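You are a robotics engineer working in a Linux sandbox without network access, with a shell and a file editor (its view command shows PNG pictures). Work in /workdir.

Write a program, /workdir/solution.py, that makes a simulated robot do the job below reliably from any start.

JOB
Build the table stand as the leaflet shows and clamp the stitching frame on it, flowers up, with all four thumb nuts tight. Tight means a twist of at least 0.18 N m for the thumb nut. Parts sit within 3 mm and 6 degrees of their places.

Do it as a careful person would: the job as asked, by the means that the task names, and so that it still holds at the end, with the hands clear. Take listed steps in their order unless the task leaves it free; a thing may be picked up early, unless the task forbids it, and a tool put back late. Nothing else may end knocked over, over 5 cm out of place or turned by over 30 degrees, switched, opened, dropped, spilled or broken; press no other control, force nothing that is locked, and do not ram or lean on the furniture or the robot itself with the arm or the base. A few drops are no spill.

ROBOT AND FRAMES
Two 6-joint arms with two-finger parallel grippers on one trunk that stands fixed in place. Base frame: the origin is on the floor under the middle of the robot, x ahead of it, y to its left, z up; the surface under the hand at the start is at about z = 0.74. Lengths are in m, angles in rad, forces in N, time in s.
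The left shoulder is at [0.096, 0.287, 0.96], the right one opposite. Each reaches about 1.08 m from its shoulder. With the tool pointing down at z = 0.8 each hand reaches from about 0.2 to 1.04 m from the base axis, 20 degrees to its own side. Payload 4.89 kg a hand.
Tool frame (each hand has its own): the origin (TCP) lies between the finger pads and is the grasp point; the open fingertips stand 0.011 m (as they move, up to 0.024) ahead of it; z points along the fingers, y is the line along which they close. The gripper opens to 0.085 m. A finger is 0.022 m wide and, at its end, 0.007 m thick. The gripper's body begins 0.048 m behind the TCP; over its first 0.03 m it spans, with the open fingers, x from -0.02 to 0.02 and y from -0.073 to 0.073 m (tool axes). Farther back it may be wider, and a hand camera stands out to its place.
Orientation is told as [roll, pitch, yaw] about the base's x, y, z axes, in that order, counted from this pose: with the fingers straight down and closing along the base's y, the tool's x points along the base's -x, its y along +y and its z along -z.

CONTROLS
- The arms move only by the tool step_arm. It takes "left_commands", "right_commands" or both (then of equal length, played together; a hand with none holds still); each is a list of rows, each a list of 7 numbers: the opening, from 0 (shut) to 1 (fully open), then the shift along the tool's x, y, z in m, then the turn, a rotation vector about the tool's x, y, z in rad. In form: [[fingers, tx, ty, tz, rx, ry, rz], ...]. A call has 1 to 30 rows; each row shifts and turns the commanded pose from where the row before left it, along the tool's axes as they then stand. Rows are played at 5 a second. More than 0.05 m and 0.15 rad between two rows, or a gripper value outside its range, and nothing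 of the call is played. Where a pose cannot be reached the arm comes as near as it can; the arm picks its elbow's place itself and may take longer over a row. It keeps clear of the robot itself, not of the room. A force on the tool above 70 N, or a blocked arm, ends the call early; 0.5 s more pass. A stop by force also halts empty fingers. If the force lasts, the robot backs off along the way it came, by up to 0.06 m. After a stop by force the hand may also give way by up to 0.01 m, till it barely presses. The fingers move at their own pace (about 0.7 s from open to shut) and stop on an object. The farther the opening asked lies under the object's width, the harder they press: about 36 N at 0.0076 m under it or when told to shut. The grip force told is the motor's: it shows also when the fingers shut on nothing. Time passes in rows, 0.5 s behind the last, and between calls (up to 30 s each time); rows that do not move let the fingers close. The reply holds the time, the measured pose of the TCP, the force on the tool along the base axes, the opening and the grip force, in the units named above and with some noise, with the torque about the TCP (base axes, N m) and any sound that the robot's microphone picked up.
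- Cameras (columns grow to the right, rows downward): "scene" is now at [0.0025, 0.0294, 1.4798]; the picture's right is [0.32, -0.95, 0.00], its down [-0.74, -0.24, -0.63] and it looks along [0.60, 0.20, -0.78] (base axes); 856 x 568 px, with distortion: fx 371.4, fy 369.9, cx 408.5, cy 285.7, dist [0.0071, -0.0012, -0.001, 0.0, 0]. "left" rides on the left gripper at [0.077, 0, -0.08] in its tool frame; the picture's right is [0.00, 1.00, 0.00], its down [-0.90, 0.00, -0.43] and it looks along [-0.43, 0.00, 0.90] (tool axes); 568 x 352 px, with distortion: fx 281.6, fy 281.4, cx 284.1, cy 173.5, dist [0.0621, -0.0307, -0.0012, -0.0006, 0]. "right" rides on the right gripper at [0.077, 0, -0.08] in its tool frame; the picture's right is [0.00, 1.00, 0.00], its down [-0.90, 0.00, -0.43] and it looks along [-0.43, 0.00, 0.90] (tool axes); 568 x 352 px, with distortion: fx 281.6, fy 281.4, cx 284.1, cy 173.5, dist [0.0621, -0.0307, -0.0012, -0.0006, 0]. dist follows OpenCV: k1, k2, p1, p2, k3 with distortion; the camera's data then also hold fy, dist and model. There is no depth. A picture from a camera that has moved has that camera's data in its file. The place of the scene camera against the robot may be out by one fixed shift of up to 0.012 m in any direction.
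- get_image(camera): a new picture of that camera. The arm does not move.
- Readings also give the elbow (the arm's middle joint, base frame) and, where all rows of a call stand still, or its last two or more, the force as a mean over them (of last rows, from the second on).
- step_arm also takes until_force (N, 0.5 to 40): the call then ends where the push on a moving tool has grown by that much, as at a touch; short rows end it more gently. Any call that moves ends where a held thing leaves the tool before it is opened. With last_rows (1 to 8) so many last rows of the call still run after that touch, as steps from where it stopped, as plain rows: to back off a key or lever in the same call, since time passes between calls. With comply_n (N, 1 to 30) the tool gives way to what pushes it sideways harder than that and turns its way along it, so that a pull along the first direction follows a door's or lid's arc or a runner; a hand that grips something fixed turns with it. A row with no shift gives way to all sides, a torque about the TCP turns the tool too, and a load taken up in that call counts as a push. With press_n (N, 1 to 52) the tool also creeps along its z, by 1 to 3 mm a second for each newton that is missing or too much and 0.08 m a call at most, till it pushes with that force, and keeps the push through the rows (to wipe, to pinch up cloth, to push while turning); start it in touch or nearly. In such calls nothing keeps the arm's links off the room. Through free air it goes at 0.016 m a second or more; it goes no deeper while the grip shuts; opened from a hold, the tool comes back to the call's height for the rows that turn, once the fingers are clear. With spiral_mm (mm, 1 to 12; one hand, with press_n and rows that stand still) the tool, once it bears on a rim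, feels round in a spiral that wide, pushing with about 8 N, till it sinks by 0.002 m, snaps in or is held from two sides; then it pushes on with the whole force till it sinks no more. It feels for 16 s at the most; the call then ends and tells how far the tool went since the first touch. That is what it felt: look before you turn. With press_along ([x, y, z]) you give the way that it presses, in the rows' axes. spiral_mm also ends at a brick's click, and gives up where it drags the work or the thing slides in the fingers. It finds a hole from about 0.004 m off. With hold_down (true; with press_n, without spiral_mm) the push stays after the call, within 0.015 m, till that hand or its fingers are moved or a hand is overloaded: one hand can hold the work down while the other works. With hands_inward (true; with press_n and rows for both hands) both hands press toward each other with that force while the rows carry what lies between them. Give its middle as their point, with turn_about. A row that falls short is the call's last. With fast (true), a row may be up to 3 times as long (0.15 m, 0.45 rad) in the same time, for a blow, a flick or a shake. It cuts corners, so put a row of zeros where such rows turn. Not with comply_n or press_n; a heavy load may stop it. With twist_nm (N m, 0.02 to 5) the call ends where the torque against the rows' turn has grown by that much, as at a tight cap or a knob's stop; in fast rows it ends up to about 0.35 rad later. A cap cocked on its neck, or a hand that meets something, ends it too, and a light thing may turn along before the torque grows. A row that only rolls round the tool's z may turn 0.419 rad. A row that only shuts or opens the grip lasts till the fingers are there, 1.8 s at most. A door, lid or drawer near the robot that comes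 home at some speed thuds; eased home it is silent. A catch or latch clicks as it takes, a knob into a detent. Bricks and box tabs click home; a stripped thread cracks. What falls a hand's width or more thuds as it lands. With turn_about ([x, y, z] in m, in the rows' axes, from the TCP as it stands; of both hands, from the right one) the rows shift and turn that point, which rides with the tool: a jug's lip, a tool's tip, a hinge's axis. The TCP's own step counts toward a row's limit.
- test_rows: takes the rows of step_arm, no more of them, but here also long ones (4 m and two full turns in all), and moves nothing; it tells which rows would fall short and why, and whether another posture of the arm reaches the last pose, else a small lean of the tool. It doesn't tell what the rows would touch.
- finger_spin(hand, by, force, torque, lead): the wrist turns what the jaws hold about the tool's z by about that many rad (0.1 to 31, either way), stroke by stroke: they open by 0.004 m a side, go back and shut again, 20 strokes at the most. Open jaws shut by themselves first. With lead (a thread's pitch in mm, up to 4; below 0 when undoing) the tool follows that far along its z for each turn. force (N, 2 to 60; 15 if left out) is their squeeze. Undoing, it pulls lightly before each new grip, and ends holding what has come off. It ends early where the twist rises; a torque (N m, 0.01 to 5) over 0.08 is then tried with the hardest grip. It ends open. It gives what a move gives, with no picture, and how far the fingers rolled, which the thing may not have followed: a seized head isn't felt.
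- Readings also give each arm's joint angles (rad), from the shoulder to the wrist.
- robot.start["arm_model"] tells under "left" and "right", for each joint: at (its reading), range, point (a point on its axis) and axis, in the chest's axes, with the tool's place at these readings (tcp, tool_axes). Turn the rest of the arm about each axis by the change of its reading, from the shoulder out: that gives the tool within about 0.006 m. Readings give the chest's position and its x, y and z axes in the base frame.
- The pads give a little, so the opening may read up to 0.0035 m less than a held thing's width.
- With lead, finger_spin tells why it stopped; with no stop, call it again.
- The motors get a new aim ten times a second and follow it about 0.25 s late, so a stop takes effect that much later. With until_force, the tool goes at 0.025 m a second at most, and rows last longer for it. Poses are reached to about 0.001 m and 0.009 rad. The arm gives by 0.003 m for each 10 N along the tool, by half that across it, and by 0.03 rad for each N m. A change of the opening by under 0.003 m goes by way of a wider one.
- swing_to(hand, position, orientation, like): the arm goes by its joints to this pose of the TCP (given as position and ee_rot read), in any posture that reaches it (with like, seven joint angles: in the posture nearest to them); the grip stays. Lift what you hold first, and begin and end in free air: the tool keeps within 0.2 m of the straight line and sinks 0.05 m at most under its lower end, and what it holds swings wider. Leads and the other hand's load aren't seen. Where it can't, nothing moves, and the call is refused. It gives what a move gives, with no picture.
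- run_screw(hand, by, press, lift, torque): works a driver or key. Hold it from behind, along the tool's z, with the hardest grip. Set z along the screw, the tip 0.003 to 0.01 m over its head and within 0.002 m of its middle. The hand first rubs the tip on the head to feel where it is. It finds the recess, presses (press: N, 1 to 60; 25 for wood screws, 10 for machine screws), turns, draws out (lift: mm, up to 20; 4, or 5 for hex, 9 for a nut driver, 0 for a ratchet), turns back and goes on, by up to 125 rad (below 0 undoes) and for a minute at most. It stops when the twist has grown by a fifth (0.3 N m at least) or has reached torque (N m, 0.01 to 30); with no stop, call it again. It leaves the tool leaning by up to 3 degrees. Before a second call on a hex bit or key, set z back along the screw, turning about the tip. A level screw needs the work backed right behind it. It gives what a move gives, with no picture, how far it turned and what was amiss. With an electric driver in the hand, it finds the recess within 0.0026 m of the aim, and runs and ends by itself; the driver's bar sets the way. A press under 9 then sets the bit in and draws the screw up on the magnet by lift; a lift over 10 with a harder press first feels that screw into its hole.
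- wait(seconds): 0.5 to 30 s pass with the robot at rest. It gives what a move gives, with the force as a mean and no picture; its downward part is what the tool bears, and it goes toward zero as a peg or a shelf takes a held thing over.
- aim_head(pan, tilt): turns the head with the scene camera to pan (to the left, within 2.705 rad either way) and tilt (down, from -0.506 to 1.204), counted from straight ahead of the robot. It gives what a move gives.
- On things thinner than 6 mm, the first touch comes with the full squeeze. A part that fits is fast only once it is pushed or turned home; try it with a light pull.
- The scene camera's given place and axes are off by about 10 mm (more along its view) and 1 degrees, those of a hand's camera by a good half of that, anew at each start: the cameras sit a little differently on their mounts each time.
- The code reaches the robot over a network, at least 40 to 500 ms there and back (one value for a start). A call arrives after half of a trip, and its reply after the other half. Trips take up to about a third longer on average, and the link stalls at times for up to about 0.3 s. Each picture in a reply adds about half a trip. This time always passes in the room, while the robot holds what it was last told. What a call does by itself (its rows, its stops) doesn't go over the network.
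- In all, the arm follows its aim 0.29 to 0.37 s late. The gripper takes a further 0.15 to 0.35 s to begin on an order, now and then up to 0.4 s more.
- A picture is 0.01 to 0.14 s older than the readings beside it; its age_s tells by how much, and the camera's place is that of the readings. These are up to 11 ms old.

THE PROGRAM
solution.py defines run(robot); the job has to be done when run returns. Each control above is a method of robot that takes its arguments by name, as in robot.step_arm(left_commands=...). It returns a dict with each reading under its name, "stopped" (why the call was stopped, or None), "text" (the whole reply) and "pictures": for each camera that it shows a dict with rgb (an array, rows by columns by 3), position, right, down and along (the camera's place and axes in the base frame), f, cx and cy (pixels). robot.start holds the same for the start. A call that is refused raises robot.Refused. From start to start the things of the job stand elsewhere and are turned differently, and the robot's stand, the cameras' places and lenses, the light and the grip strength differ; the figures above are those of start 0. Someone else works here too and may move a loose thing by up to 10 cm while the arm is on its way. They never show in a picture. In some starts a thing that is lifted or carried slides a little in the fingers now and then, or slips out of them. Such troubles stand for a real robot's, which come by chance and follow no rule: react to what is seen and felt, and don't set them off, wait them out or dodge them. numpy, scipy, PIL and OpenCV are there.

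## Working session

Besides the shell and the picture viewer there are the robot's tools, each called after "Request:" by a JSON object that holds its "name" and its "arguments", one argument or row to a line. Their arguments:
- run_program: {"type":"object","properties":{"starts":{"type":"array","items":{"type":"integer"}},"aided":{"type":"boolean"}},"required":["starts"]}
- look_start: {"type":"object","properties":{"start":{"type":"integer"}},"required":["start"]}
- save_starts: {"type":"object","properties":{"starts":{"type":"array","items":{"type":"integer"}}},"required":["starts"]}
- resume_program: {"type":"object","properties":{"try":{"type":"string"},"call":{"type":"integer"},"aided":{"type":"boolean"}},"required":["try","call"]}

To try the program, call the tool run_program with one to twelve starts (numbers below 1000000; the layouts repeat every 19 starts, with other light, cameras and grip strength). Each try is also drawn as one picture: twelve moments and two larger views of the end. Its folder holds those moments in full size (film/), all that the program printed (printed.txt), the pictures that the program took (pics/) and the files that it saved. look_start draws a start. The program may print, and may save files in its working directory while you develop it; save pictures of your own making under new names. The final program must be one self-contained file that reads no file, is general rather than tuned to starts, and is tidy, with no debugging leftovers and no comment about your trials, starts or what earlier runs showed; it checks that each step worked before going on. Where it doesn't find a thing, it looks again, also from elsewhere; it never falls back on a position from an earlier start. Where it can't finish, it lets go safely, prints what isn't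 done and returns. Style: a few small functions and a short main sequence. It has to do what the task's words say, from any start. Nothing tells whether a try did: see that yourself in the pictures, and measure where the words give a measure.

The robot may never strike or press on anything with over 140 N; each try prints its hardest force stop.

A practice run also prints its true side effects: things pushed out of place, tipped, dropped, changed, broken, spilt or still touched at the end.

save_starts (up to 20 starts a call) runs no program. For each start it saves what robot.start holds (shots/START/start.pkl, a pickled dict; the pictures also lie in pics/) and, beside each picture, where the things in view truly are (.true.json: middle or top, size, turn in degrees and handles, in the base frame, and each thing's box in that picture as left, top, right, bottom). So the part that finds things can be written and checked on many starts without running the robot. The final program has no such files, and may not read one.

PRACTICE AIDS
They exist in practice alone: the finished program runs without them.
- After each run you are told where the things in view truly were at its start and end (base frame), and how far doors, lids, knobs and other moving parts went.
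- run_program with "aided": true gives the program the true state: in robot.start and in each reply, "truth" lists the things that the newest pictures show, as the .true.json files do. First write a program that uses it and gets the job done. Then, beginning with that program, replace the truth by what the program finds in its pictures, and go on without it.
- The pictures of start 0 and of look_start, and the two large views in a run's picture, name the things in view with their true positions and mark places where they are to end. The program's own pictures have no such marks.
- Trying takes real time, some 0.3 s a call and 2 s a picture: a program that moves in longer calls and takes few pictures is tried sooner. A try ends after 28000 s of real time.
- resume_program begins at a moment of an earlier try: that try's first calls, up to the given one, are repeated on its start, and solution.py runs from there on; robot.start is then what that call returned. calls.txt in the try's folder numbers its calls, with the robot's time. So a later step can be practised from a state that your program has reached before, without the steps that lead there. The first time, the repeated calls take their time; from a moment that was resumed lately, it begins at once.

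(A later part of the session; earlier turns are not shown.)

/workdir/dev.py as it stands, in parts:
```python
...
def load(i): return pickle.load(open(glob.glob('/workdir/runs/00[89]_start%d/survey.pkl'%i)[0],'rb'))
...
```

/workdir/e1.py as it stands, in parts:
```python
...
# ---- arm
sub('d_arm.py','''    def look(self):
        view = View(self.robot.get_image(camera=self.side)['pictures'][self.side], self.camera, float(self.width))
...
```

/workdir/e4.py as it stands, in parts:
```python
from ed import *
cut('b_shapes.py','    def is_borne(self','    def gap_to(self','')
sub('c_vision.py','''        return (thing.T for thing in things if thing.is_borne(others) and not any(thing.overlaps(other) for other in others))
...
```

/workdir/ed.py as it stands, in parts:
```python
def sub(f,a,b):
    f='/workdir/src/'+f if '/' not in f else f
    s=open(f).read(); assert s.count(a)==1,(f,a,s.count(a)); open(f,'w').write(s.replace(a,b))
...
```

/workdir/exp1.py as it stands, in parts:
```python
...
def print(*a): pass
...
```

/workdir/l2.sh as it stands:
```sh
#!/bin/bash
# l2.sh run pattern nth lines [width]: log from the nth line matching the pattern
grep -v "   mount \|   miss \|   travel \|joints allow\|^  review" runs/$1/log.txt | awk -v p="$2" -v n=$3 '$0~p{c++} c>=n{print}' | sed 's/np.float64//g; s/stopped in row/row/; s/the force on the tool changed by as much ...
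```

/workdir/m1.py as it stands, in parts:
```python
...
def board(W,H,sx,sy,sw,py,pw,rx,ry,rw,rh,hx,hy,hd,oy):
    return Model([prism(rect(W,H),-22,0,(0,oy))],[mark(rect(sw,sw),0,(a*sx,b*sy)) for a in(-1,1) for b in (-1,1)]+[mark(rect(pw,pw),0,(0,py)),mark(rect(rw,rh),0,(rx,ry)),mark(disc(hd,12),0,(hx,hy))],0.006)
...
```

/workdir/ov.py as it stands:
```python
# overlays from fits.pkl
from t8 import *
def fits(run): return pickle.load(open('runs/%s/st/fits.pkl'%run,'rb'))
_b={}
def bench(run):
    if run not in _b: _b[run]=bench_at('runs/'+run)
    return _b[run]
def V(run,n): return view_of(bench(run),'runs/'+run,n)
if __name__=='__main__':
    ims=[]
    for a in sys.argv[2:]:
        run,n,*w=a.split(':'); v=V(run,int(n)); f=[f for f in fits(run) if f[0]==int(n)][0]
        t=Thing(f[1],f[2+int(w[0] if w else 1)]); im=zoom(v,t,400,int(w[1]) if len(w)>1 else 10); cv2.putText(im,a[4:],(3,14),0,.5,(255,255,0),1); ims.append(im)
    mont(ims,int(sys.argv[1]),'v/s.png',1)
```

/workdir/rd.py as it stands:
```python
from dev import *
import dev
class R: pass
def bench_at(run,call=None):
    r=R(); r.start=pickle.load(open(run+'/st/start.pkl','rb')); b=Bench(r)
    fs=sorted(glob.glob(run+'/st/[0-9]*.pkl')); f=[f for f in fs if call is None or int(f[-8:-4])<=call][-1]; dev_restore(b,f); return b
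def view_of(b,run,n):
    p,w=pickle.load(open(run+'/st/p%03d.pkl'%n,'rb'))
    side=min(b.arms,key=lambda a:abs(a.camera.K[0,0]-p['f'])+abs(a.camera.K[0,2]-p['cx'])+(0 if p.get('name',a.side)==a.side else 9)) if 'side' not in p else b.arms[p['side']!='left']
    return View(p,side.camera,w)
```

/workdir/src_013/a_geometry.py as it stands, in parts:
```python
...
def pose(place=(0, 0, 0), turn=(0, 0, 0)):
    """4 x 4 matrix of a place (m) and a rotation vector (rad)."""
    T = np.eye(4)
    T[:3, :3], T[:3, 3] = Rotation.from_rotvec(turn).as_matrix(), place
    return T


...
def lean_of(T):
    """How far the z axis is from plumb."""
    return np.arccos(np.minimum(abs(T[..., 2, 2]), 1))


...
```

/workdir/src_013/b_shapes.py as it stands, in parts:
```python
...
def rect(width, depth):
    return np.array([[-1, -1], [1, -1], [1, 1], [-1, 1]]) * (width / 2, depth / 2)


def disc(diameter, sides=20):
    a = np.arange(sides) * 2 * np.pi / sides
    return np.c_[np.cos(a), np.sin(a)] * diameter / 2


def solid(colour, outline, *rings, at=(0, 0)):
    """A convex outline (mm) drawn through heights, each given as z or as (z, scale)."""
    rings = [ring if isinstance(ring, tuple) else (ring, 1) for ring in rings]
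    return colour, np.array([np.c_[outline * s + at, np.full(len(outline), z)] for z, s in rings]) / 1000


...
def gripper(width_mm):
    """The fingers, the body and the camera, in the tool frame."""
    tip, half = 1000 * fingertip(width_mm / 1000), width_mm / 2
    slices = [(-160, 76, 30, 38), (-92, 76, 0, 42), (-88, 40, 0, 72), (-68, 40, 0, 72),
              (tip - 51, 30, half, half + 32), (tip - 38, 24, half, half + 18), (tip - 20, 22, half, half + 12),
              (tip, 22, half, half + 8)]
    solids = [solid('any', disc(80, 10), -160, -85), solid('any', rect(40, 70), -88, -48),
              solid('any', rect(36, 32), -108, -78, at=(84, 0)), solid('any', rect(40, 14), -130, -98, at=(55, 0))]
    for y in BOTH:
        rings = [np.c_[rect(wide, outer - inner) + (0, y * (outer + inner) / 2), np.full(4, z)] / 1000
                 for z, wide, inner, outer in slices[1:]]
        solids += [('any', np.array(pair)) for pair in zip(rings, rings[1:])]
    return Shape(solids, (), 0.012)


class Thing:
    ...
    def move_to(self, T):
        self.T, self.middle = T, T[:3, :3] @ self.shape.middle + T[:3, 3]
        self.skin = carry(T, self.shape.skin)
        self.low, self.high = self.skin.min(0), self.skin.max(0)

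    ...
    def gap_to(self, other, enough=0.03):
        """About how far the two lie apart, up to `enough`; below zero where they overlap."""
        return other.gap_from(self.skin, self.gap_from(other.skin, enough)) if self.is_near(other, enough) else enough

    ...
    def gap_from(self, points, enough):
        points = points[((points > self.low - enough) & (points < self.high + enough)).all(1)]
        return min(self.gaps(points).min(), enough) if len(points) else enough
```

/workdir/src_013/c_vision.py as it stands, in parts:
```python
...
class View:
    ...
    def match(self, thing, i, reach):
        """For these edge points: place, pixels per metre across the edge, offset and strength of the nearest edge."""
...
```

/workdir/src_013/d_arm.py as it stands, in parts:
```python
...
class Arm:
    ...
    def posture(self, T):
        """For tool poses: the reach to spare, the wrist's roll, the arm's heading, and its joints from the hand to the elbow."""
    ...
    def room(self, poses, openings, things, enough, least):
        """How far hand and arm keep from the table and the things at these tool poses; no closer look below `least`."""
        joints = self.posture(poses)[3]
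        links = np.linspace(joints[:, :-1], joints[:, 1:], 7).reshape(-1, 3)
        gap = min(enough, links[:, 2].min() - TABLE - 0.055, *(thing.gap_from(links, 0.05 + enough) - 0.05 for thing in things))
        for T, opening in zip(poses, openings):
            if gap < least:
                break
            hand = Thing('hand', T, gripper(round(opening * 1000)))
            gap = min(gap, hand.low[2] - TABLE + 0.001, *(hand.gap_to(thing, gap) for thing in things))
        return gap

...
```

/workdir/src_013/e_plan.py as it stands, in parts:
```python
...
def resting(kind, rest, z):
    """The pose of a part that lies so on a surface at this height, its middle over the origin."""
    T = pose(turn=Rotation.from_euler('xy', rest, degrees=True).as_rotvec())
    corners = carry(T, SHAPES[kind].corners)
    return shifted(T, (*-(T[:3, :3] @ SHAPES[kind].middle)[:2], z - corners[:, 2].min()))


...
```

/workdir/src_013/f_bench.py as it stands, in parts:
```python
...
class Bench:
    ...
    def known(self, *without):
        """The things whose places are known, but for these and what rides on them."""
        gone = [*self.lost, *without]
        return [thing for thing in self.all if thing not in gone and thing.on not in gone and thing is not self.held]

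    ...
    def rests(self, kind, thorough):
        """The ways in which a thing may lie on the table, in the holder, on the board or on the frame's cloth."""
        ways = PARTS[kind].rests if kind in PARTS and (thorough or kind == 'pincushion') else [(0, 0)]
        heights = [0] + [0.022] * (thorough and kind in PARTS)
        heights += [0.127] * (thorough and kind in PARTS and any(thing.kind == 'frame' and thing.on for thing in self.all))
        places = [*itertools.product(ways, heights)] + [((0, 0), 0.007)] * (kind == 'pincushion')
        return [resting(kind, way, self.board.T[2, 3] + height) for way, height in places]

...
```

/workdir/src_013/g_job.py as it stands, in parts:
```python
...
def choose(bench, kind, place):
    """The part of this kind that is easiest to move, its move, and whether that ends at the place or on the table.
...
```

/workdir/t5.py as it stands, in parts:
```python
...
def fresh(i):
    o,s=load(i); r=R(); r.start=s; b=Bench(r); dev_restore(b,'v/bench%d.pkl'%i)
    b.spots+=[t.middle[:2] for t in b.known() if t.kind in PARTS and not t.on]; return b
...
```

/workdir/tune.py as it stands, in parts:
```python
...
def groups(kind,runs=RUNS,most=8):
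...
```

View /workdir/v/a.png

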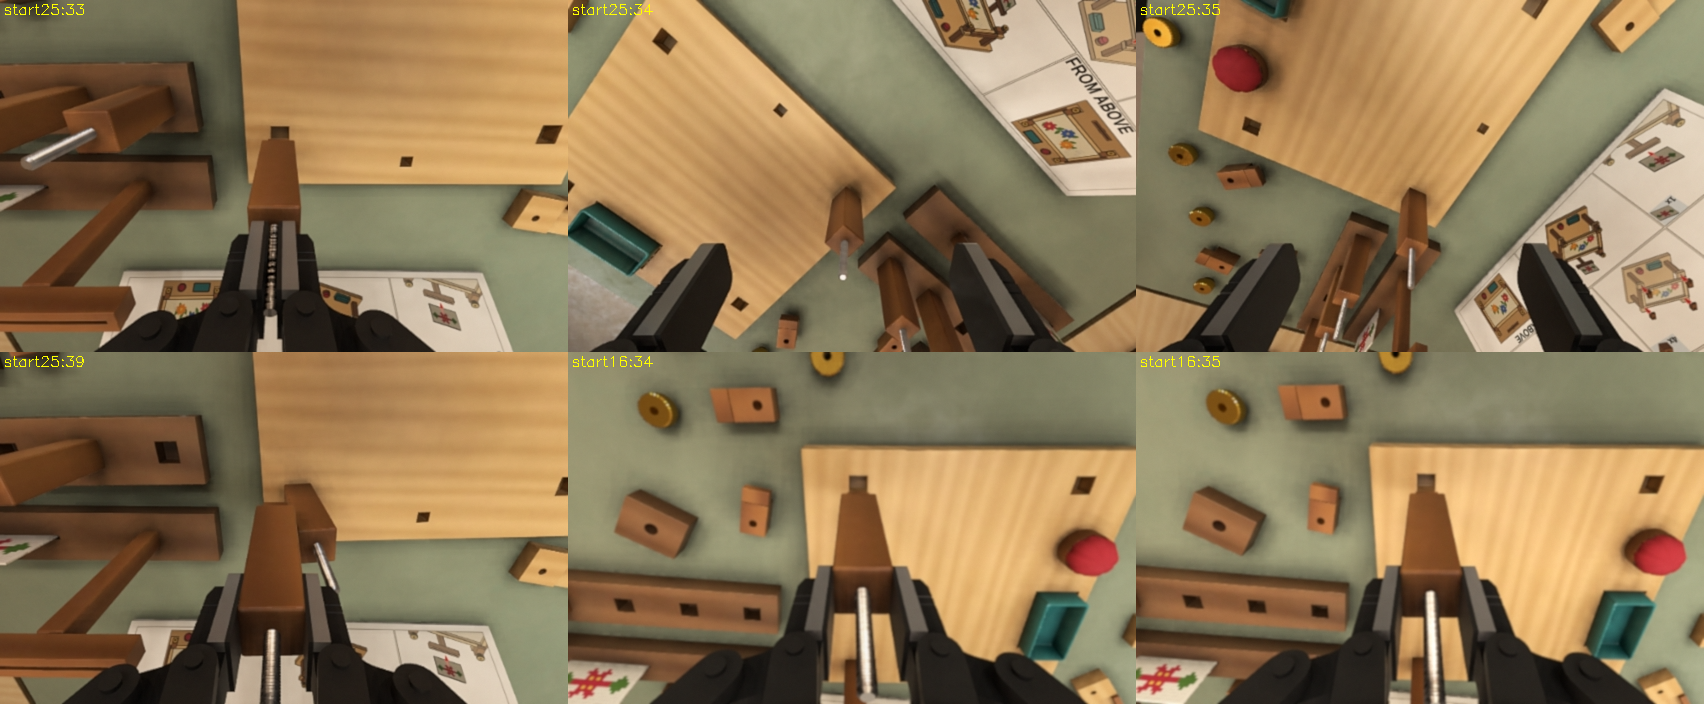

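```bash
cd /workdir; grep -l "hardest press" runs/01[23]*/log.txt; ./l2.sh 013_start2 '^thumb nut' 1 60 260 | cut -c1-330 | head -42
```

```text
runs/013_start1/log.txt
thumb nut [115, 97, 148, 0, 0, 0] True 0.29 left [331.5, -89.3, 739.1, 0, 0, 8.4] [-0, -0, 29, 180, 0, -90] 0.043 
<p66 c239>  seen 0.67 [-0.1, 0, 0, 0, 0, -0]
  gripped 25.9 of 25.5 [-0.3  0.2 -1. ] 578.8
<p67 c244>  in hand 0.77 [-0.5, 0.1, 0, -0, 0, 0] of 0.77 0.79 0.79
  stand 0.77 261 [0.18, 0.11, 0, 0, 0, -0]
  seat 0.32 18 [-0.08, -0.11, 0, 0, 0, -0]
    on stud [-0.31 -0.42  6.  ] [-0.8  0.5  2.9]
    spin [679.9, 153.6, 919.6, -179.7, -0.3, 16.6] [ 0.3 -0.1 -0.6] 0.0387 657.7 ['fingers rolled: 18.326', 'strokes: 7']
<p68 c250>  placed thumb nut 0.74 [0.2, 0, 0, 0, 0, 0] of 0.74 0.72
visit thumb nut 0.14 left
<p69 c252>  stand 0.63 558 [0.16, -0.14, 0, 0, 0, -0.19]
    spin [680, 153.5, 916, -179.6, 0.7, 16.7] [-0.3 -1.6  0.8] 0.0387 731.6 ['fingers rolled: 15.708', 'strokes: 6']
    spin [679.6, 154, 917.6, -179.8, 0, 17.1] [-0.5 -0.1  0. ] 0.0393 774.2 ['fingers rolled: 5.585', 'strokes: 4', 'stopped: it turns too hard, or the strokes slip, at about 0.20 N m']
SETBACK the nut does not turn: it turns too hard, or the strokes slip, at about 0.20 N m
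<p70 c261><p71 c263><p72 c265><p73 c267>  recall thumb nut board 0.78 [-0, -0.2, 0.6, 0.6, -0.6, -0.8]
visit thumb nut 0.14 left
<p74 c270>  stand 0.62 563 [-0.08, 0.06, 0, 0, 0, -0.02]
    spin [680.4, 154.4, 917, -179.8, 0.6, 17.9] [0.7 0.  0. ] 0.0386 884.7 ['fingers rolled: 15.708', 'strokes: 6']
    spin [679.6, 152.3, 916.5, -179.6, 0.4, 17.9] [ 0.5 -0.6  0.2] 0.0386 955.8 ['fingers rolled: 15.708', 'strokes: 6']
    spin [680, 154, 915.8, -179.9, 0.8, 87.1] [0.1 0.7 0.4] 0.0393 1037.7 ['fingers rolled: 11.327', 'strokes: 8']
    spin [679.7, 154.3, 916.9, 179.9, 0.2, 16.6] [-0.6  0.1  0.1] 0.0391 1110.1 ['fingers rolled: 15.708', 'strokes: 6']
    spin [679.4, 154.4, 916.8, 179.7, 0.2, 141.7] [ 0.2 -0.3  1.3] 0.0392 1175.3 ['fingers rolled: 10.071', 'strokes: 6', 'stopped: it turns too hard, or the strokes slip, at about 0.23 N m']
SETBACK the nut does not turn: it turns too hard, or the strokes slip, at about 0.23 N m
<p75 c285><p76 c287><p77 c289><p78 c291>  recall thumb nut board 0.8 [-0.3, -0.2, 0.5, 0.4, -1.5, 0.4]
visit thumb nut 0.14 left
<p79 c294>  stand 0.63 563 [0.03, -0.18, 0, 0, 0, 0.01]
    spin [679.9, 154, 917.4, -179.8, 0.5, 17.8] [-0.7 -0.2 -0.1] 0.0387 1285.7 ['fingers rolled: 15.708', 'strokes: 6']
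    spin [679.6, 154.6, 916.4, 180, 0.2, 113] [ 0.  -0.1 -0.4] 0.0387 1354.0 ['fingers rolled: 10.175', 'strokes: 6', 'stopped: it turns too hard, or the strokes slip, at about 0.24 N m']
SETBACK the nut does not turn: it turns too hard, or the strokes slip, at about 0.24 N m
<p80 c303><p81 c305><p82 c307><p83 c309>  recall thumb nut board 0.76 [-0.3, 0.1, 0.6, 1, -1.6, -3.5]
visit thumb nut 0.14 left
<p84 c312>  stand 0.65 558 [-0.4, 0.43, 0, 0, 0, -0.09]
    spin [679.5, 154.5, 918, 179.8, 0.4, 113.6] [-0.5  0.  -0.1] 0.0388 1433.3 ['fingers rolled: 3.892', 'strokes: 4', 'stopped: it turns too hard, or the strokes slip, at about 0.23 N m']
SETBACK the nut does not turn: it turns too hard, or the strokes slip, at about 0.23 N m
<p85 c319><p86 c321><p87 c323><p88 c325>  recall thumb nut board 0.8 [-0.2, -0.1, 0.5, 0.2, -0.5, -0.9]
visit thumb nut 0.14 left
<p89 c328>  stand 0.63 563 [-0.14, -0.15, 0, 0, 0, 0.02]
    spin [680, 154.6, 917.5, -179.9, -0.1, 112.8] [ 0.7 -0.1 -0.4] 0.039 1512.9 ['fingers rolled: 3.892', 'strokes: 4', 'stopped: it turns too hard, or the strokes slip, at about 0.25 N m']
SETBACK the nut does not turn: it turns too hard, or the strokes slip, at about 0.25 N m
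<p90 c335><p91 c337><p92 c339><p93 c341>  recall thumb nut board 0.79 [0.1, -0.1, 0.4, 0.5, -1.4, -4.7]
visit thumb nut 0.14 left
<p94 c344>  stand 0.63 561 [-0.18, -0.16, 0, 0, 0, -0.02]
```

```bash
cd /workdir; grep "sound\|thud" runs/013_start2/log.txt | cut -c1-300; grep -l "hardest press" runs/01*/log.txt; grep -n -m1 "hardest press" runs/013_start1/log.txt | cut -c1-300; n=$(grep -n -m1 "hardest press" runs/013_start1/log.txt | cut -d: -f1); sed -n "$((n-22)),$((n+32))p" runs/013_start1/log.txt | grep -v mount | sed 's/np.float64//g; s/left joints allow a turn about the tool.s z of//; s/hardest press of base, trunk or arm so far/HP/' | cut -c1-200
```

```text
   TEXT step_arm ["left joints allow a turn about the tool's z of: [0.524, -5.411]", 'heard: thud']
runs/013_start1/log.txt
178:   TEXT step_arm ["left joints allow a turn about the tool's z of: [5.585, -0.524]", 'the left forearm leant on something, up to 36 N', 'hardest press of base, trunk or arm so far: 36 N']
   travel right 0.869 spare 0.161
   TEXT step_arm ["right joints allow a turn about the tool's z of: [4.014, -1.92]"]
      miss [ 0.13 -0.67 -2.17] [-0.11 -0.29 -0.  ] 0.92
   travel left 0.837 spare 0.119
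   TEXT step_arm [": [4.538, -1.396]"]
      miss [ 1.63 -1.64  3.92] [ 0.01 -0.15  0.18] 0.92
      pic 24 call 58
  seen 0.49 [1.6, -2.5, 0.0, 0.0, 0.0, 0.0]
   TEXT step_arm [": [4.538, -1.396]"]
      miss [ 0.54  0.96 -2.64] [-0.14  0.39 -0.4 ] 0.49
   TEXT step_arm [": [4.538, -1.396]"]
  gripped 39.2 of 40.0 [ 0.3 -0.8 -0.2] 160.1
   TEXT step_arm [": [4.538, -1.396]"]
      miss [-0.82 -0.41 -2.65] [-0.14  0.39 -0.4 ] 0.35
   travel left 0.839 spare 0.1
   TEXT step_arm [": [5.411, -0.524]"]
      miss [-1.51 -1.74 -1.32] [-0.07  0.1  -0.36] 0.43
      pic 25 call 63
  in hand 0.58 [1.9, -0.0, 0.6, 0.0, -8.5, -0.0] of 0.34 0.35 0.58
  tip 0.5 58 [-0.11  0.01  0.52]
   TEXT step_arm [": [5.585, -0.524]", 'the left forearm leant on something, up to 36 N', 'HP: 36 N']
      miss [-1.4  -1.8   2.98] [-0.27 -0.32 -0.18] 0.32
   TEXT step_arm [": [5.585, -0.524]", 'the left forearm leant on something, up to 82 N', 'HP: 81 N', 'stops so far: 1']
   stopped stopped in row 5 (left hand): the arm was blocked (forearm on something outside); the commanded pose [ 0.  -1.8  0.2] [555.7, -301.9, 787.7, -178.5, -61.9, -91.8] 0.0392
    peck 0 [1.5, -3.7, 19.68, -0.45, -0.83, -0.25] F [ 0.  -1.8  0.2] M [ 0.02  0.04 -0.02] 170.3
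   TEXT step_arm [": [5.585, -0.524]", 'the left forearm leant on something, up to 17 N', 'HP: 81 N', 'stops so far: 1']
      miss [-0.76  1.61 -2.9 ] [0.13 0.39 0.18] 0.46
   TEXT step_arm [": [5.585, -0.524]", 'the left forearm leant on something, up to 36 N', 'HP: 81 N', 'stops so far: 1']
    peck 1 [0.4, -0.1, 10.4, -0.04, 0.06, 0.21] F [ 0.   0.  -0.3] M [0.01 0.03 0.  ] 173.3
   TEXT step_arm [": [5.585, -0.524]", 'the left forearm leant on something, up to 36 N', 'HP: 81 N', 'stops so far: 1']
      miss [ 0.8   0.03 -1.8 ] [0.13 0.39 0.23] 0.33
   TEXT step_arm [": [5.585, -0.524]", 'the left forearm leant on something, up to 37 N', 'HP: 81 N', 'stops so far: 1']
    peck 2 [1.0, -0.2, 10.4, -0.04, 0.01, 0.31] F [-0.2  0.7  1.4] M [0.01 0.02 0.  ] 176.3
   TEXT step_arm [": [5.585, -0.524]", 'the left forearm leant on something, up to 37 N', 'HP: 81 N', 'stops so far: 1']
      miss [-0.51 -0.7  -1.  ] [0.13 0.39 0.18] 0.27
   TEXT step_arm [": [5.585, -0.524]", 'the left forearm leant on something, up to 32 N', 'HP: 81 N', 'stops so far: 1']
    peck 3 [-0.6, 0.1, 10.2, 0.02, 0.06, 0.32] F [-0.3  0.2 -0.5] M [ 0.02 -0.04  0.  ] 179.3
   TEXT step_arm [": [5.585, -0.524]", 'the left forearm leant on something, up to 32 N', 'HP: 81 N', 'stops so far: 1']
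      miss [-0.27 -0.7  -1.1 ] [0.13 0.39 0.18] 0.23
   TEXT step_arm [": [5.585, -0.524]", 'the left forearm leant on something, up to 32 N', 'HP: 81 N', 'stops so far: 1']
    peck 4 [0.7, -1.1, 10.2, 0.02, 0.06, 0.32] F [ 0.3 -1.5 -0.2] M [ 0.01  0.04 -0.02] 182.2
   TEXT step_arm [": [5.585, -0.524]", 'the left forearm leant on something, up to 32 N', 'HP: 81 N', 'stops so far: 1']
      miss [ 0.5  -0.26 -1.  ] [0.13 0.39 0.23] 0.21
   TEXT step_arm [": [5.585, -0.524]", 'the left forearm leant on something, up to 32 N', 'HP: 81 N', 'stops so far: 1']
    peck 5 [1.6, 0.9, 10.4, -0.1, 0.06, 0.32] F [0.2 0.5 0.5] M [-0.04  0.    0.04] 185.2
   TEXT step_arm [": [5.585, -0.524]", 'the left forearm leant on something, up to 32 N', 'HP: 81 N', 'stops so far: 1']
   TEXT step_arm [": [5.585, -0.524]", 'HP: 81 N', 'stops so far: 1']
      miss [-0.6  0.2 -0.9] [0.13 0.39 0.23] 0.2
   TEXT step_arm [": [5.585, -0.524]", 'the left forearm leant on something, up to 80 N', 'HP: 81 N', 'stops so far: 2']
   stopped stopped in row 2 (left hand): the arm was blocked (forearm on something outside); the commanded pose [-0.6 -0.1 -0.2] [555.7, -299.3, 798.6, -179.6, -61.6, -90.4] 0.0392
    spiral [1.5, -1.1, 30.58, -0.15, -0.32, 0.22] [-0.6 -0.1 -0.2] 189.8 [": [5.585, -0.524]", 'the left forearm leant on something, up to 80 N', 'HP: 81 N', 'stops so far: 2', 'stopped in row 2 (left
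   TEXT step_arm [": [5.585, -0.524]", 'HP: 81 N', 'stops so far: 2']
   TEXT step_arm [": [5.411, -0.524]", 'HP: 81 N', 'stops so far: 2']
```

```bash
cd /workdir; export OMP_NUM_THREADS=1 OPENBLAS_NUM_THREADS=1; cat > a.py <<'E'
from rd import *
b=bench_at('runs/013_start1',60)
a=b.arms[0]
T=pose((.5557,-.3019,.7877),Rotation.from_euler('xyz',[-178.5,-61.9,-91.8],degrees=True).as_rotvec())
sp,roll,head,J=a.posture(T); print(a.foot,sp,roll,head); print((J*1000).round())
links=np.linspace(J[:-1],J[1:],15).reshape(-1,3)
for t in b.known():
    g=t.gap_from(links,.15)
    if g<.1: print(t.kind,round(g*1000),pp(t.T,0))
s=pickle.load(open('runs/013_start1/st/start.pkl','rb'))
m=s['arm_model']['left']; print({k:np.round(v,3).tolist() for k,v in m.items()})
E
python a.py; ls runs/013_start1/film
```

```text
[0.06 0.42 0.96] 0.08249945838727474 2.531045092582275 -0.6079747035605174
[[ 556. -150.  869.]
 [ 556.  -71.  911.]
 [ 489.  -42.  814.]
 [ 576.   61.  829.]
 [ 377.  199. 1137.]]
board 55 [583.0, 162.0, 738.0, 0.0, 0.0, -91.0]
leg rack 72 [654.0, -153.0, 738.0, 0.0, 0.0, -94.0]
leg 87 [661.0, -53.0, 743.0, 0.0, 0.0, -94.0]
leg 87 [657.0, -120.0, 743.0, 0.0, 0.0, -94.0]
leg 87 [652.0, -186.0, 743.0, 0.0, 0.0, -94.0]
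leg 87 [648.0, -252.0, 743.0, 0.0, 0.0, -94.0]
dish 92 [472.0, 203.0, 754.0, 0.0, 0.0, 89.0]
pincushion 74 [553.0, -129.0, 783.0, 180.0, 0.0, -5.0]
toe clamp 71 [406.0, 4.0, 738.0, 0.0, 0.0, 0.0]
toe clamp 76 [578.0, -106.0, 738.0, 0.0, 0.0, -127.0]
toe clamp 62 [491.0, -121.0, 738.0, 0.0, 0.0, 114.0]
thumb nut 59 [520.0, -53.0, 738.0, 0.0, 0.0, -3.0]
thumb nut 97 [403.0, -146.0, 738.0, 0.0, 0.0, 2.0]
00_0s.png
01_32s.png
02_93s.png
03_149s.png
04_210s.png
05_268s.png
06_381s.png
07_472s.png
08_748s.png
09_1008s.png
10_1374s.png
11_1493s.pngTraceback (most recent call last):
  File "/workdir/a.py", line 11, in <module>
    m=s['arm_model']['left']; print({k:np.round(v,3).tolist() for k,v in m.items()})
                                       ~~~~~~~~^^^^^
    return _wrapfunc(a, 'round', decimals=decimals, out=out)
    return _wrapit(obj, method, *args, **kwds)
    result = getattr(arr, method)(*args, **kwds)
numpy._core._exceptions._UFuncOutputCastingError: Cannot cast ufunc 'multiply' output from dtype('float64') to dtype('bool') with casting rule 'same_kind'
```

```bash
cd /workdir; cat t17.py; echo ----; cat t5.py; ls v/bench*.pkl | wc -l
```

```text
from t5 import *
rng=np.random.default_rng(int(sys.argv[1]))
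for i in map(int,sys.argv[2:]):
    b=fresh(i); out=[]
    for kind,gs in STEPS[:5]:
        for g in gs:
            p=next(t for t in b.known() if t.kind==kind and t.on is not b.board); p.move_to(b.board.T@g); p.on=b.board
    for kind in ('toe clamp','thumb nut')*6:
        p=next(t for t in b.known() if t.kind==kind); T0=p.T
        while 1:
            p.move_to(b.board.T@mm(*rng.uniform(-230,230,2),0,rng.uniform(0,360)))
            if p.T[0,3]>.34 and all(p.gap_to(t)>.009 for t in b.known(p)): break
        t0=time.time()
        try: 
            goals=alike(kind,b.board.T@STEPS[5+(kind=='thumb nut')][1][rng.integers(4)])
            r='d' if plan_move(b.arms,p,goals,b.known()) else 'v' if plan_set_down(b,p,goals) else 'NONE%s'%pp(inv(b.board.T)@p.T,0)[:2]+'gap%d'%(1000*p.gap_to(b.board,.1))
        finally: p.move_to(T0)
        out.append(kind[4]+':'+r+('(%d)'%(time.time()-t0) if time.time()-t0>5 else ''))
    print(i,*out,flush=True)
----
from dev import *
class R: pass
def sim(b,only=None):
    line=[]
    show=lambda m,p:'%s%.1f%s'%(m.arm.side[0].upper(),m.cost,'' if max(lean_of(p.T@m.hold),lean_of(m.goal@m.hold))<.1 else '/%d,%d'%(np.degrees(lean_of(p.T@m.hold)),np.degrees(lean_of(m.goal@m.hold))))
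    for kind,gs in STEPS:
        line.append(kind.split()[-1][:4])
        for g in sorted(gs,key=lambda T:-norm((b.board.T@T)[:3,3]-b.arms[0].foot)):
            if b.mounted(kind,g): continue
            for _ in range(3):
                try: p,m,direct=choose(b,kind,g)
                except Setback: line.append('NONE'); break
                if m.cost>.7 or not direct or _: line.append(show(m,p) if direct else 'via(%s %d)'%(show(m,p),np.degrees(np.arccos(m.goal[2,2]))))
                p.move_to(m.goal); p.on=b.board if direct else None
                if direct: break
    return line
def fresh(i):
    o,s=load(i); r=R(); r.start=s; b=Bench(r); dev_restore(b,'v/bench%d.pkl'%i)
    b.spots+=[t.middle[:2] for t in b.known() if t.kind in PARTS and not t.on]; return b
if __name__=='__main__':
  for i in map(int,sys.argv[1:]):
    t0=time.time(); print(i,' '.join(sim(fresh(i))),'t',round(time.time()-t0),flush=True)
19
```

```bash
cd /workdir; export OMP_NUM_THREADS=1 OPENBLAS_NUM_THREADS=1; cat > e.py <<'E'
from ed import *
sub('b_shapes.py',"""solid('any', disc(80, 10), -160, -85), solid('any', rect(40, 70), -88, -48),
              solid('any', rect(36, 32), -108, -78, at=(84, 0)), solid('any', rect(40, 14), -130, -98, at=(55, 0))]""",
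"""solid('any', disc(115, 14), -160, -83), solid('any', rect(40, 70), -88, -48),
              solid('any', rect(36, 32), -108, -76, at=(84, 0)), solid('any', rect(40, 32), -130, -77, at=(55, 0))]""")
sub('d_arm.py',"""        links = np.linspace(joints[:, :-1], joints[:, 1:], 7).reshape(-1, 3)
        gap = min(enough, links[:, 2].min() - TABLE - 0.055, *(thing.gap_from(links, 0.05 + enough) - 0.05 for thing in things))
""","""        links, gap = np.linspace(joints[:, :-1], joints[:, 1:], 7), enough
        for points, radius in ((links[:, :, :2].reshape(-1, 3), 0.057), (links[:, :, 2:].reshape(-1, 3), 0.075)):
            gap = min(gap, points[:, 2].min() - TABLE - radius, *(thing.gap_from(points, radius + enough) - radius for thing in things))
""")
E
python e.py; (python t5.py 0 1 2 3 4 5 6 7 8 9 > /tmp/o1 &  python t5.py 10 11 12 13 14 15 16 17 18 > /tmp/o2; wait); cat /tmp/o1 /tmp/o2
```

```text
0 dish pinc leg bar fram clam nut post card t 17
1 dish pinc via(L1.4/55,35 89) R1.4/64,26 leg bar fram clam L1.1/12,12 nut post card t 51
2 dish pinc leg bar fram clam nut NONE post card t 45
3 dish pinc L0.8 leg bar fram clam nut post card t 22
4 dish pinc leg bar fram clam R0.8 nut post card t 22
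5 dish L0.7 pinc leg bar via(L0.6 0) L0.3 fram clam L1.0/17,18 nut post card t 19
6 dish pinc R0.8 leg bar fram clam L0.8/12,12 nut post card t 22
7 dish L0.7 pinc R1.0/24,24 leg bar fram clam nut post card t 17
8 dish pinc R0.7 leg bar fram clam nut post card t 10
9 dish L0.7 pinc L0.8 leg bar fram clam nut post card t 11
10 dish pinc R0.9 leg bar fram clam nut post card L0.9/17,18 t 20
11 dish L0.7 pinc R0.7 leg bar fram clam nut post card t 13
12 dish pinc leg bar fram clam L1.0/17,18 nut post L0.7/12,12 card t 18/workdir/t5.py:13: RuntimeWarning: invalid value encountered in arccos
  if m.cost>.7 or not direct or _: line.append(show(m,p) if direct else 'via(%s %d)'%(show(m,p),np.degrees(np.arccos(m.goal[2,2]))))
Traceback (most recent call last):
  File "/workdir/t5.py", line 22, in <module>
    t0=time.time(); print(i,' '.join(sim(fresh(i))),'t',round(time.time()-t0),flush=True)
                                     ~~~^^^^^^^^^^
  File "/workdir/t5.py", line 13, in sim
    if m.cost>.7 or not direct or _: line.append(show(m,p) if direct else 'via(%s %d)'%(show(m,p),np.degrees(np.arccos(m.goal[2,2]))))
                                                                          ~~~~~~~~~~~~^~~~~~~~~~~~~~~~~~~~~~~~~~~~~~~~~~~~~~~~~~~~~~~
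ValueError: cannot convert float NaN to integer
```

```bash
cd /workdir; export OMP_NUM_THREADS=1 OPENBLAS_NUM_THREADS=1; sed -i 's/np.arccos(m.goal\[2,2\])/np.arccos(np.clip(m.goal[2,2],-1,1))/' t5.py; cat > t20.py <<'E'
# drop planning test: t20.py seed kind layouts...
from t5 import *
rng=np.random.default_rng(int(sys.argv[1])); kinds=sys.argv[2].split(',')
show=lambda m,p:'%s%.1f/%d,%d'%(m.arm.side[0].upper(),m.cost,np.degrees(lean_of(p.T@m.hold)),np.degrees(lean_of(m.goal@m.hold)))
for i in map(int,sys.argv[3:]):
  for kind in kinds:
    kind=next(k for k in PARTS if kind in k); b=fresh(i); out=[]
    for k,gs in STEPS:
        for g in gs[:len(gs)-(k==kind)]:
            p=next((t for t in b.known() if t.kind==k and t.on is not b.board),None)
            if p: p.move_to(b.board.T@g); p.on=b.board
        if k==kind: break
    p=next((t for t in b.known() if t.kind==kind and t.on is not b.board),None)
    if p is None: continue
    T0=p.T; g=gs[-1]; p.on=None
    for n in range(4):
        for _ in range(500):
            xy=T0[:2,3]+((b.board.T@g)[:2,3]-T0[:2,3])*rng.uniform(0,1)**2+rng.normal(0,.05,2); rest=PARTS[kind].rests[rng.integers(kind=='leg',len(PARTS[kind].rests))]
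            onb=b.board.gap_from(np.array([[*xy,.75]]),.01)<0
            p.move_to(pose((*xy,0),UP*rng.uniform(0,7))@resting(kind,rest,b.board.T[2,3]+.022*onb))
            if xy[0]>.34 and all(p.gap_to(t)>(.003 if t is not b.board or not onb else -.001) for t in b.known(p)): break
        t0=time.time(); line=[]; at=pp(p.T,0)
        for _ in range(4):
            try: p,m,direct=choose(b,kind,g)
            except Setback: line.append('NONE%s gap%d'%([int(x) for x in pp(p.T,0)],1000*min(p.gap_to(t) for t in b.known(p) if not(onb and t is b.board)))); break
            line.append(show(m,p)); p.move_to(m.goal)
            if direct: break
        out.append('r%d%s:'%(max(rest,key=abs),'b'*int(onb))+'>'.join(line)+('(%ds)'%(time.time()-t0) if time.time()-t0>15 else ''))
    print(i,kind[-5:],*out,flush=True)
E
(python t5.py 13 14 15 16 17 18 > /tmp/o1 &  timeout 500 python t20.py 0 leg 4 5 6 7 8 9 > /tmp/o2 2>&1; wait); cat /tmp/o1 /tmp/o2
```

```text
13 dish L0.7 pinc R2.0/17,17 leg R0.7/17,17 bar fram clam L1.0/12,12 via(L1.5/17,18 0) L0.6 nut via(L0.8/12,11 0) L0.3 post L0.9/17,17 card L1.2/34,34 t 29
14 dish L0.7 pinc R1.0/6,6 leg bar fram clam L0.8/6,6 L1.2/24,25 nut post card t 19
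15 dish pinc L1.0/24,25 leg bar fram clam nut post card t 21
16 dish pinc L0.7 leg bar fram clam via(R0.7/6,6 0) L0.3 nut post card t 20
17 dish L0.9 pinc leg bar fram clam L1.2/24,25 nut post card t 22
18 dish pinc L1.6/44,45 leg bar fram clam nut NONE post card t 17
4 leg r90b:NONE[762, 148, 773, 90, 0, -67] gap30 r90:NONE[597, 55, 751, 90, 0, 1] gap9 r90b:NONE[650, 13, 773, 90, 0, 170] gap5 r90b:NONE[710, 44, 773, 90, 0, -110] gap6
5 leg r90b:NONE[755, 14, 773, 90, 0, -160] gap4 r90b:NONE[613, 176, 773, 90, 0, 30] gap10 r90b:L1.9/24,65>L0.0/0,0 r90b:NONE[742, 234, 773, 90, 0, -7] gap30
6 leg r90b:NONE[652, 150, 773, 90, 0, -22] gap11 r90b:NONE[753, 38, 773, 90, 0, -123] gap5 r90b:NONE[683, 174, 773, 90, 0, -30] gap22 r90b:NONE[732, 139, 773, 90, 0, -23] gap7
7 leg r90b:NONE[705, 185, 772, 90, 0, 148] gap12 r90b:NONE[777, 168, 772, 90, 0, -153] gap3 r90b:NONE[630, 224, 772, 90, 0, 109] gap30 r90:NONE[815, 83, 750, 90, 0, -95] gap7
8 leg r90:NONE[675, -404, 751, 90, 0, -66] gap30 r90b:NONE[609, 76, 773, 90, 0, 11] gap15 r90:NONE[575, -51, 751, 90, 0, 91] gap3 r90b:NONE[521, 56, 773, 90, 0, 49] gap30
9 leg r90b:NONE[759, 189, 773, 90, 0, -46] gap30 r90b:NONE[758, 46, 773, 90, 0, -121] gap9 r90b:NONE[611, 110, 773, 90, 0, 65] gap16 r90b:NONE[637, 82, 773, 90, 0, 134] gap30
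```

```bash
cd /workdir; cat > st1.py <<'E'
import re,sys,glob,collections
D=collections.defaultdict(list)
for d in sorted(glob.glob('runs/%s_start*'%sys.argv[1])):
    kind=None;pic=0
    for l in open(d+'/log.txt'):
        m=re.match(r'(dish|pincushion|leg|side bar|frame|toe clamp|thumb nut|chart post|card) \[',l)
        if m: kind=m[1]
        if l.startswith('      pic'): pic=int(l.split()[1])
        m=re.match(r'  in hand (\S+) (\[.*\]) of (\S+) (\S+) (\S+)',l)
        if m:
            a,b,c=map(float,m.groups()[2:]); p=eval(m[2]); D[kind].append((max(b,c)/a,b/a,c/a,a,d.split('start')[1]+':%d'%pic,p))
for k,v in D.items():
    v.sort(reverse=True); print(k,len(v),'min a %.2f'%min(x[3] for x in v),' '.join('%.2f/%.2f(%s%s)'%(x[1],x[2],x[4],' z%d p%d'%(x[5][2],x[5][4]) if abs(x[5][2])+abs(x[5][4])>.5 else '') for x in v[:11]))
E
python st1.py 013; cat t19.py; cat t8.py
```

```text
dish 12 min a 0.57 1.07/1.07(1:22) 1.05/1.05(2:22) 1.04/1.05(26:22) 1.05/1.05(23:22) 1.02/1.03(16:22) 1.03/1.03(11:22) 1.01/1.03(28:22) 1.00/1.02(25:27) 1.00/1.01(19:22) 0.99/1.01(14:22) 1.00/0.99(13:22)
pincushion 13 min a 0.32 2.06/2.06(28:30 z-2 p0) 1.03/1.71(1:25 z0 p-8) 1.19/1.23(18:25 z1 p0) 1.08/1.15(13:25) 1.09/1.14(1:27) 1.03/1.04(14:25) 1.03/1.04(23:25) 1.03/1.03(26:25) 1.03/1.03(11:25) 1.00/1.03(19:25) 1.01/1.01(2:25)
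leg 48 min a 0.34 1.32/2.15(25:46 z-1 p8) 1.09/1.67(25:45 z0 p6) 1.34/1.34(11:34 z15 p0) 1.27/1.15(25:33 z25 p0) 1.09/1.24(25:51) 1.02/1.17(25:39) 1.12/1.16(14:28 z0 p0) 1.10/1.13(11:31 z5 p0) 1.10/1.12(1:30 z0 p0) 1.01/1.10(19:37) 1.10/1.06(16:35 z13 p0)
side bar 18 min a 0.63 1.02/1.13(16:46) 1.05/1.05(26:43) 1.05/1.05(13:40) 1.04/1.03(1:42) 1.04/1.04(2:48) 1.03/1.03(11:43) 1.01/1.02(19:40) 1.01/1.00(16:49) 1.00/1.01(1:45) 1.01/1.01(26:40) 1.01/1.01(2:45)
frame 10 min a 0.56 1.09/1.14(16:52) 1.00/1.14(1:48) 1.02/1.10(11:46) 1.06/1.00(14:46) 1.03/1.04(2:51) 0.99/1.04(13:46) 0.97/1.03(11:47) 1.03/1.01(19:46) 1.00/1.00(26:46) 0.96/0.93(18:46)
toe clamp 40 min a 0.55 1.13/1.53(16:64 z3 p-4) 1.05/1.26(16:58 z1 p2) 1.04/1.16(19:68) 1.07/1.11(1:60) 1.08/1.08(11:50) 1.01/1.07(18:49) 1.04/1.07(1:57) 1.00/1.07(13:58) 1.04/1.06(13:60) 1.00/1.05(19:69 z0 p1) 1.01/1.05(26:60)
thumb nut 32 min a 0.61 1.04/1.10(14:62) 1.03/1.09(26:82) 1.06/1.03(18:62) 1.05/1.03(11:63) 1.00/1.04(14:77) 1.04/1.03(1:64) 1.04/1.04(14:67) 1.03/1.04(13:69) 1.03/1.00(11:68) 1.00/1.03(11:73) 1.00/1.03(26:72)
chart post 7 min a 0.76 1.04/1.08(14:81) 1.00/1.04(11:82) 1.01/1.04(19:93) 0.97/1.03(16:87) 1.01/1.02(1:83) 1.00/1.00(26:86) 1.00/1.00(18:81)
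card 7 min a 0.62 1.16/1.19(1:86 z5 p0) 1.13/1.16(14:84 z10 p0) 1.09/1.12(26:89) 1.05/1.11(11:85 z9 p0) 1.01/1.08(16:90) 1.05/1.05(18:84) 1.01/1.01(19:96)
# replay stand / seat / placed measurements on run 012 pictures
from ov import *
import dev,re
for s in sys.argv[1:]:
    run='012_start'+s; line=[]; pic=call=None; ev=[]
    for l in open('runs/%s/log.txt'%run):
        if l.startswith('      pic'): pic,call=int(l.split()[1]),int(l.split()[3])
        if l.startswith('  stand'): ev.append(('H',pic,call))
        if l.startswith('  placed'): ev.append(('P',pic+1,call))
    F={f[0]:f for f in fits(run)}; calls=sorted(int(f[-8:-4]) for f in glob.glob('runs/%s/st/[0-9]*.pkl'%run)); seen=set()
    for tag,n,call in ev:
        if n not in F: continue
        f=F[n]; after=[c for c in calls if c>call]
        if not after or (tag,after[0]) in seen: continue
        seen.add((tag,after[0])); b=bench_at('runs/'+run,after[0]); b0=bench_at('runs/'+run,call); v=view_of(b,'runs/'+run,n)
        new=[t for t,t0 in zip(b.all,b0.all) if t.on is b.board and t0.on is not b0.board]
        if not new: continue
        part=new[0]; out=[]; dev.log=lambda *a,**k:out.append(a); dev.dev_fit=lambda *a:0
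        if tag=='H':
            seat=inv(b.board.T)@part.T; part.on=None; b.held=part; held=Thing(f[1],f[3]); measure_stand(b,v,[held]); measure_seat(b,v,held,seat)
            line.append('| %s st%d(%.1f,%.1f) seat%d/%d(%.1f,%.1f)'%(f[1].split()[-1][:4],100*out[0][1],*out[0][3][:2],100*out[1][1],out[1][2],*out[1][3][:2]))
        else:
            ok=is_seen_sitting(b,part,[v]); a=out[0]; line.append('P%d/%d'%(100*a[5],100*a[6])+('' if ok else ' BAD%s'%a[3]))
    print(s,*line)
from rd import *
def zoom(v,t,size=440,pad=10):
    uv=v.project(t.skin); c=(uv.min(0)+uv.max(0))/2; r=np.ptp(uv,axis=0).max()/2+pad; k=size/2/r
    im=cv2.warpAffine(np.clip(v.image,0,255).astype('uint8'),np.array([[k,0,size/2-c[0]*k],[0,k,size/2-c[1]*k]]),(size,size),flags=cv2.INTER_CUBIC)
    for p in (v.project(carry(t.T,t.shape.points[v.shown(t,[])]))-c)*k+size/2: cv2.circle(im,(int(round(p[0])),int(round(p[1]))),1,(0,255,255),-1)
    return im
if __name__=='__main__':
  ims=[]
  for s,n,kind,call,hold in ((0,24,'pincushion',56,None),(0,25,'pincushion',56,(0,0,41.1,180,0,-90)),(8,25,'pincushion',57,(0,0,41.1,180,0,-30)),(0,21,'dish',42,None),(0,22,'dish',42,(0,0,33.4,180,0,0)),(13,27,'leg',71,None),(13,28,'leg',71,(0,0,107.1,180,0,0)),(13,32,'leg',71,(0,0,107.1,180,0,0)),(13,37,'leg',120,None)):
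    run='runs/011_start%d'%s; b=bench_at(run,call); v=view_of(b,run,n)
    if hold: t=Thing(kind,v.tool@pose(np.array(hold[:3])/1e3,Rotation.from_euler('xyz',hold[3:],degrees=True).as_rotvec()))
    else: t=min((t for t in b.known() if t.kind==kind),key=lambda t:norm(t.middle-v.tool[:3,3]))
    fit(t,[v],(.003,.003,0,0,0,.02),(),(8,6,4,3,2,2)); print(kind,likeness(t,[v])); ims.append(zoom(v,t))
  mont(ims,3,'v/s.png',1)
```

```bash
cd /workdir; ls runs/013_start26; for s in 1 11 14 16 18 19 26; do echo -n "$s: "; tail -n 30 runs/013_start$s/log.txt | grep "placed toe" | sed 's/.*clamp //; s/ of.*//' | tr '\n' ' '; echo; done; ./l2.sh 013_start26 '^visit toe' 1 80 150 | grep -v "in hand\|seen\|seat\|====" | cut -c1-150
```

```text
calls.txt
film
film.png
log.txt
pics
printed.txt
solution.py
st
1: 0.65 [0.7, 0.5, 0.0, 0.0, 0.0, 0.2] 0.63 [0.5, -0.1, 0.0, 0.0, 0.0, -1.5] 0.7 [-0.4, -0.6, 0.0, 0.0, 0.0, 0.1] 0.7 [-0.8, 0.4, 0.0, 0.0, 0.0, 0.2] 
11: 0.56 [-0.1, 0.1, 0.0, 0.0, 0.0, 0.4] 0.63 [0.2, 0.4, 0.0, 0.0, 0.0, 0.4] 0.61 [1.1, 0.1, 0.0, 0.0, 0.0, 0.6] 0.5 [-0.5, -0.2, 0.0, 0.0, 0.0, -0.4] 
14: 0.65 [-0.6, -0.2, 0.0, 0.0, 0.0, 0.4] 0.62 [0.2, 1.1, 0.0, 0.0, 0.0, 0.8] 0.69 [0.3, -0.1, 0.0, 0.0, 0.0, -0.2] 0.75 [-0.2, 0.5, 0.0, 0.0, 0.0, -0.4] 
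16: 0.51 [0.1, -0.5, 0.0, 0.0, 0.0, -0.7] 0.58 [-0.6, 0.2, 0.0, 0.0, 0.0, 1.3] 0.45 [-0.6, -0.2, 0.0, 0.0, 0.0, -2.9] 0.41 [-0.5, -0.0, 0.0, 0.0, 0.0, -1.6] 
18: 0.56 [0.2, 0.1, 0.0, 0.0, 0.0, -0.9] 0.77 [-0.1, -0.1, 0.0, 0.0, 0.0, -1.6] 0.76 [0.3, -0.8, -0.1, -2.1, 0.8, 2.2] 0.58 [0.7, -0.2, 0.0, 0.0, 0.0, 1.8] 
19: 0.66 [-0.1, 0.2, 0.0, 0.0, 0.0, -1.2] 0.65 [0.8, 0.3, 0.0, 0.0, 0.0, 1.0] 0.69 [-0.3, 0.3, 0.0, 0.0, 0.0, -1.6] 0.77 [-0.3, -0.2, 0.0, 0.0, 0.0, 1.4] 
26: 0.58 [-1.2, -0.2, 0.0, 0.0, 0.0, -4.5] 0.6 [0.1, 0.2, 0.0, 0.0, 0.0, -0.7] 0.69 [-1.4, 0.5, 0.0, 0.0, 0.0, -0.1] 0.61 [0.3, -0.2, 0.0, 0.0, 0.0, 0.8] 
visit toe clamp 0.3 left
<p65 c272>  stand 0.67 667 [-0.55, -0.39, 0, 0, 0, 0.31]
  gripped 23.6 of 24.0 [ 0.1 -0.5  0.8] 606.9
thumb nut [115, -97, 148, 0, 0, 0] True 0.3 left [406.8, 114.5, 739, 0, 0, -4.3] [-0, -0, 29, 180, 0, -90] 0.043 
  gripped 25.9 of 25.5 [-0.5 -1.4  0.1] 624.9
  stand 0.74 335 [-0.08, -0.02, 0, 0, 0, -0.21]
    on stud [ 0.16 -0.37  5.3 ] [ 0.1 -0.7 -0.1]
    spin [742, 169.5, 919.6, 179.8, -0.1, 20.5] [ 0.6  0.2 -0.5] 0.0389 700.5 ['fingers rolled: 18.326', 'strokes: 7']
<p68 c289>  placed thumb nut 0.67 [0.1, 0.7, 0, 0, 0, -0] of 0.67 0.71
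visit thumb nut 0.14 left
<p69 c292>  stand 0.72 771 [0.33, -0.16, 0, 0, 0, 0.17]
    spin [740.5, 168.8, 917.5, -180, -0.1, -170] [ 0.6 -0.4 -0.3] 0.0395 792.6 ['fingers rolled: 17.959', 'strokes: 8', 'stopped: the twist at the wri
visit toe clamp 0.3 left
<p70 c298>  stand 0.82 236 [-0.57, -0.6, 0, 0, 0, -0.11]
  gripped 24.4 of 24.0 [-0.4 -0.2  1.3] 806.0
thumb nut [115, 97, 148, 0, 0, 0] True 0.3 left [409.4, -11.7, 739, 0, 0, -2.1] [-0, -0, 29, 180, 0, -90] 0.043 
  gripped 26.1 of 25.5 [-0.3 -0.6  0.5] 823.2
  stand 0.64 315 [-0.4, 0.1, 0, 0, 0, -0.18]
    on stud [ 0.58 -0.66  5.7 ] [ 0.1 -0.7  1.9]
    spin [722.3, 362.4, 919.8, 179.3, -0.3, 35.3] [ 1.  -0.6  0.8] 0.0386 899.0 ['fingers rolled: 18.326', 'strokes: 7']
<p73 c315>  placed thumb nut 0.75 [-0.7, 0.5, 0, 0, 0, 0] of 0.75 0.78
visit thumb nut 0.14 left
<p74 c318>  stand 0.76 259 [0.88, -0.18, 0, 0, 0, 0.27]
    spin [722.8, 362.2, 912.7, 180, 0.1, -154.2] [-0.3  1.2  0.1] 0.039 1001.8 ['fingers rolled: 18.588', 'strokes: 9']
    spin [722.7, 362.2, 917, -180, 0.2, -103.1] [-0.3 -0.1 -1. ] 0.039 1018.6 ['fingers rolled: 0.279', 'strokes: 2', 'stopped: the twist at the wrist
visit toe clamp 0.3 left
<p75 c326>  stand 0.68 679 [-0.27, 0.74, 0, 0, 0, 0]
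  gripped 24.0 of 24.0 [0.7 0.5 0. ] 1030.8
thumb nut [-115, -97, 148, 0, 0, 0] True 0.3 left [443.6, -110.3, 739, 0, 0, -22.9] [-0, -0, 29, 180, 0, -90] 0.043 
  gripped 26.0 of 25.5 [-0.2 -0.1  0. ] 1045.0
  stand 0.69 553 [-0.51, 0.09, 0, 0, 0, -0.06]
    on stud [0.38 0.55 6.2 ] [ 0.  -0.7  2.5]
    spin [512.5, 145.9, 919.3, -179.9, 0.1, 10.7] [-0.3 -0.3  0.1] 0.0386 1120.6 ['fingers rolled: 18.5', 'strokes: 7']
<p78 c343>  placed thumb nut 0.67 [0.1, 1.1, 0, 0, 0, -0] of 0.67 0.67
visit thumb nut 0.14 left
<p79 c346>  stand 0.69 791 [0.22, -0.17, 0, 0, 0, -0.04]
    spin [512.3, 146.8, 916.5, -179.6, -0.7, 149.6] [ 0.1 -0.1 -0.2] 0.0394 1210.3 ['fingers rolled: 17.506', 'strokes: 8', 'stopped: the twist at the
visit toe clamp 0.3 left
<p80 c352>  stand 0.76 242 [-0.28, -0.25, 0, 0, 0, 0.03]
  gripped 24.0 of 24.0 [-0.5 -0.7  0.7] 1223.8
thumb nut [-115, 97, 148, 0, 0, 0] True 0.3 left [384.7, -79.5, 739, 0, 0, -6.7] [-0, -0, 29, 180, 0, -90] 0.043 
  gripped 25.6 of 25.5 [-0.1 -0.5  0.5] 1237.5
  stand 0.67 545 [0.25, 0.01, 0, 0, 0, 0.14]
    on stud [0.87 0.35 5.9 ] [-0.5  0.1  3.7]
    spin [494.1, 340.2, 919.9, -179.9, 0.2, 35.9] [0.3 0.  0.9] 0.0388 1313.8 ['fingers rolled: 18.326', 'strokes: 7']
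<p83 c369>  placed thumb nut 0.64 [-0.5, 0.7, 0, 0, 0, -0] of 0.64 0.69
visit thumb nut 0.14 left
<p84 c372>  stand 0.72 265 [-0.03, -0.07, 0, 0, 0, -0.22]
    spin [494.4, 340, 912.6, -179.7, -0.2, -137] [ 1.  -0.1  0.4] 0.0384 1414.6 ['fingers rolled: 18.082', 'strokes: 9', 'stopped: the twist at the wr
chart post [0, 122, 7, 0, 0, 0] True 0.17 left [741, 8.8, 744, 0, 0, -92.8] [15.6, 0, 166.4, 180, -6, 180] 0.032 
  gripped 14.1 of 14.0 [ 0.1 -0.4  0.7] 1428.3
  tip 0.01 0 [ 4.96  0.   -0.55]
  stand 0.72 289 [0.48, -0.01, 0, 0, 0, 0.03]
    peck 0 [0.69, 0.69, 9.12, 0.02, -0.23, -0.11] F [0.3 0.8 0. ] M [ 0.01 -0.11  0.  ] 1439.6
    lower [1.12, 0.44, 0.22, 0, -0.06, -0.16] [-0.8  0.1  5.9] [-0.01  0.06  0.  ] 1441.5
<p87 c389>  placed chart post 0.91 [-0.1, -0.3, 0, 0, 0, -0] of 0.91 0.91
card [0, 122, 152, 0, 0, 0] True 0.19 left [734.6, -126.5, 747, 0, 0, -93.3] [0, -0, 68.3, 180, 0, 0] 0.019 
  gripped 1.6 of 1.5 [ 0.2  0.  -1.2] 1455.3
```

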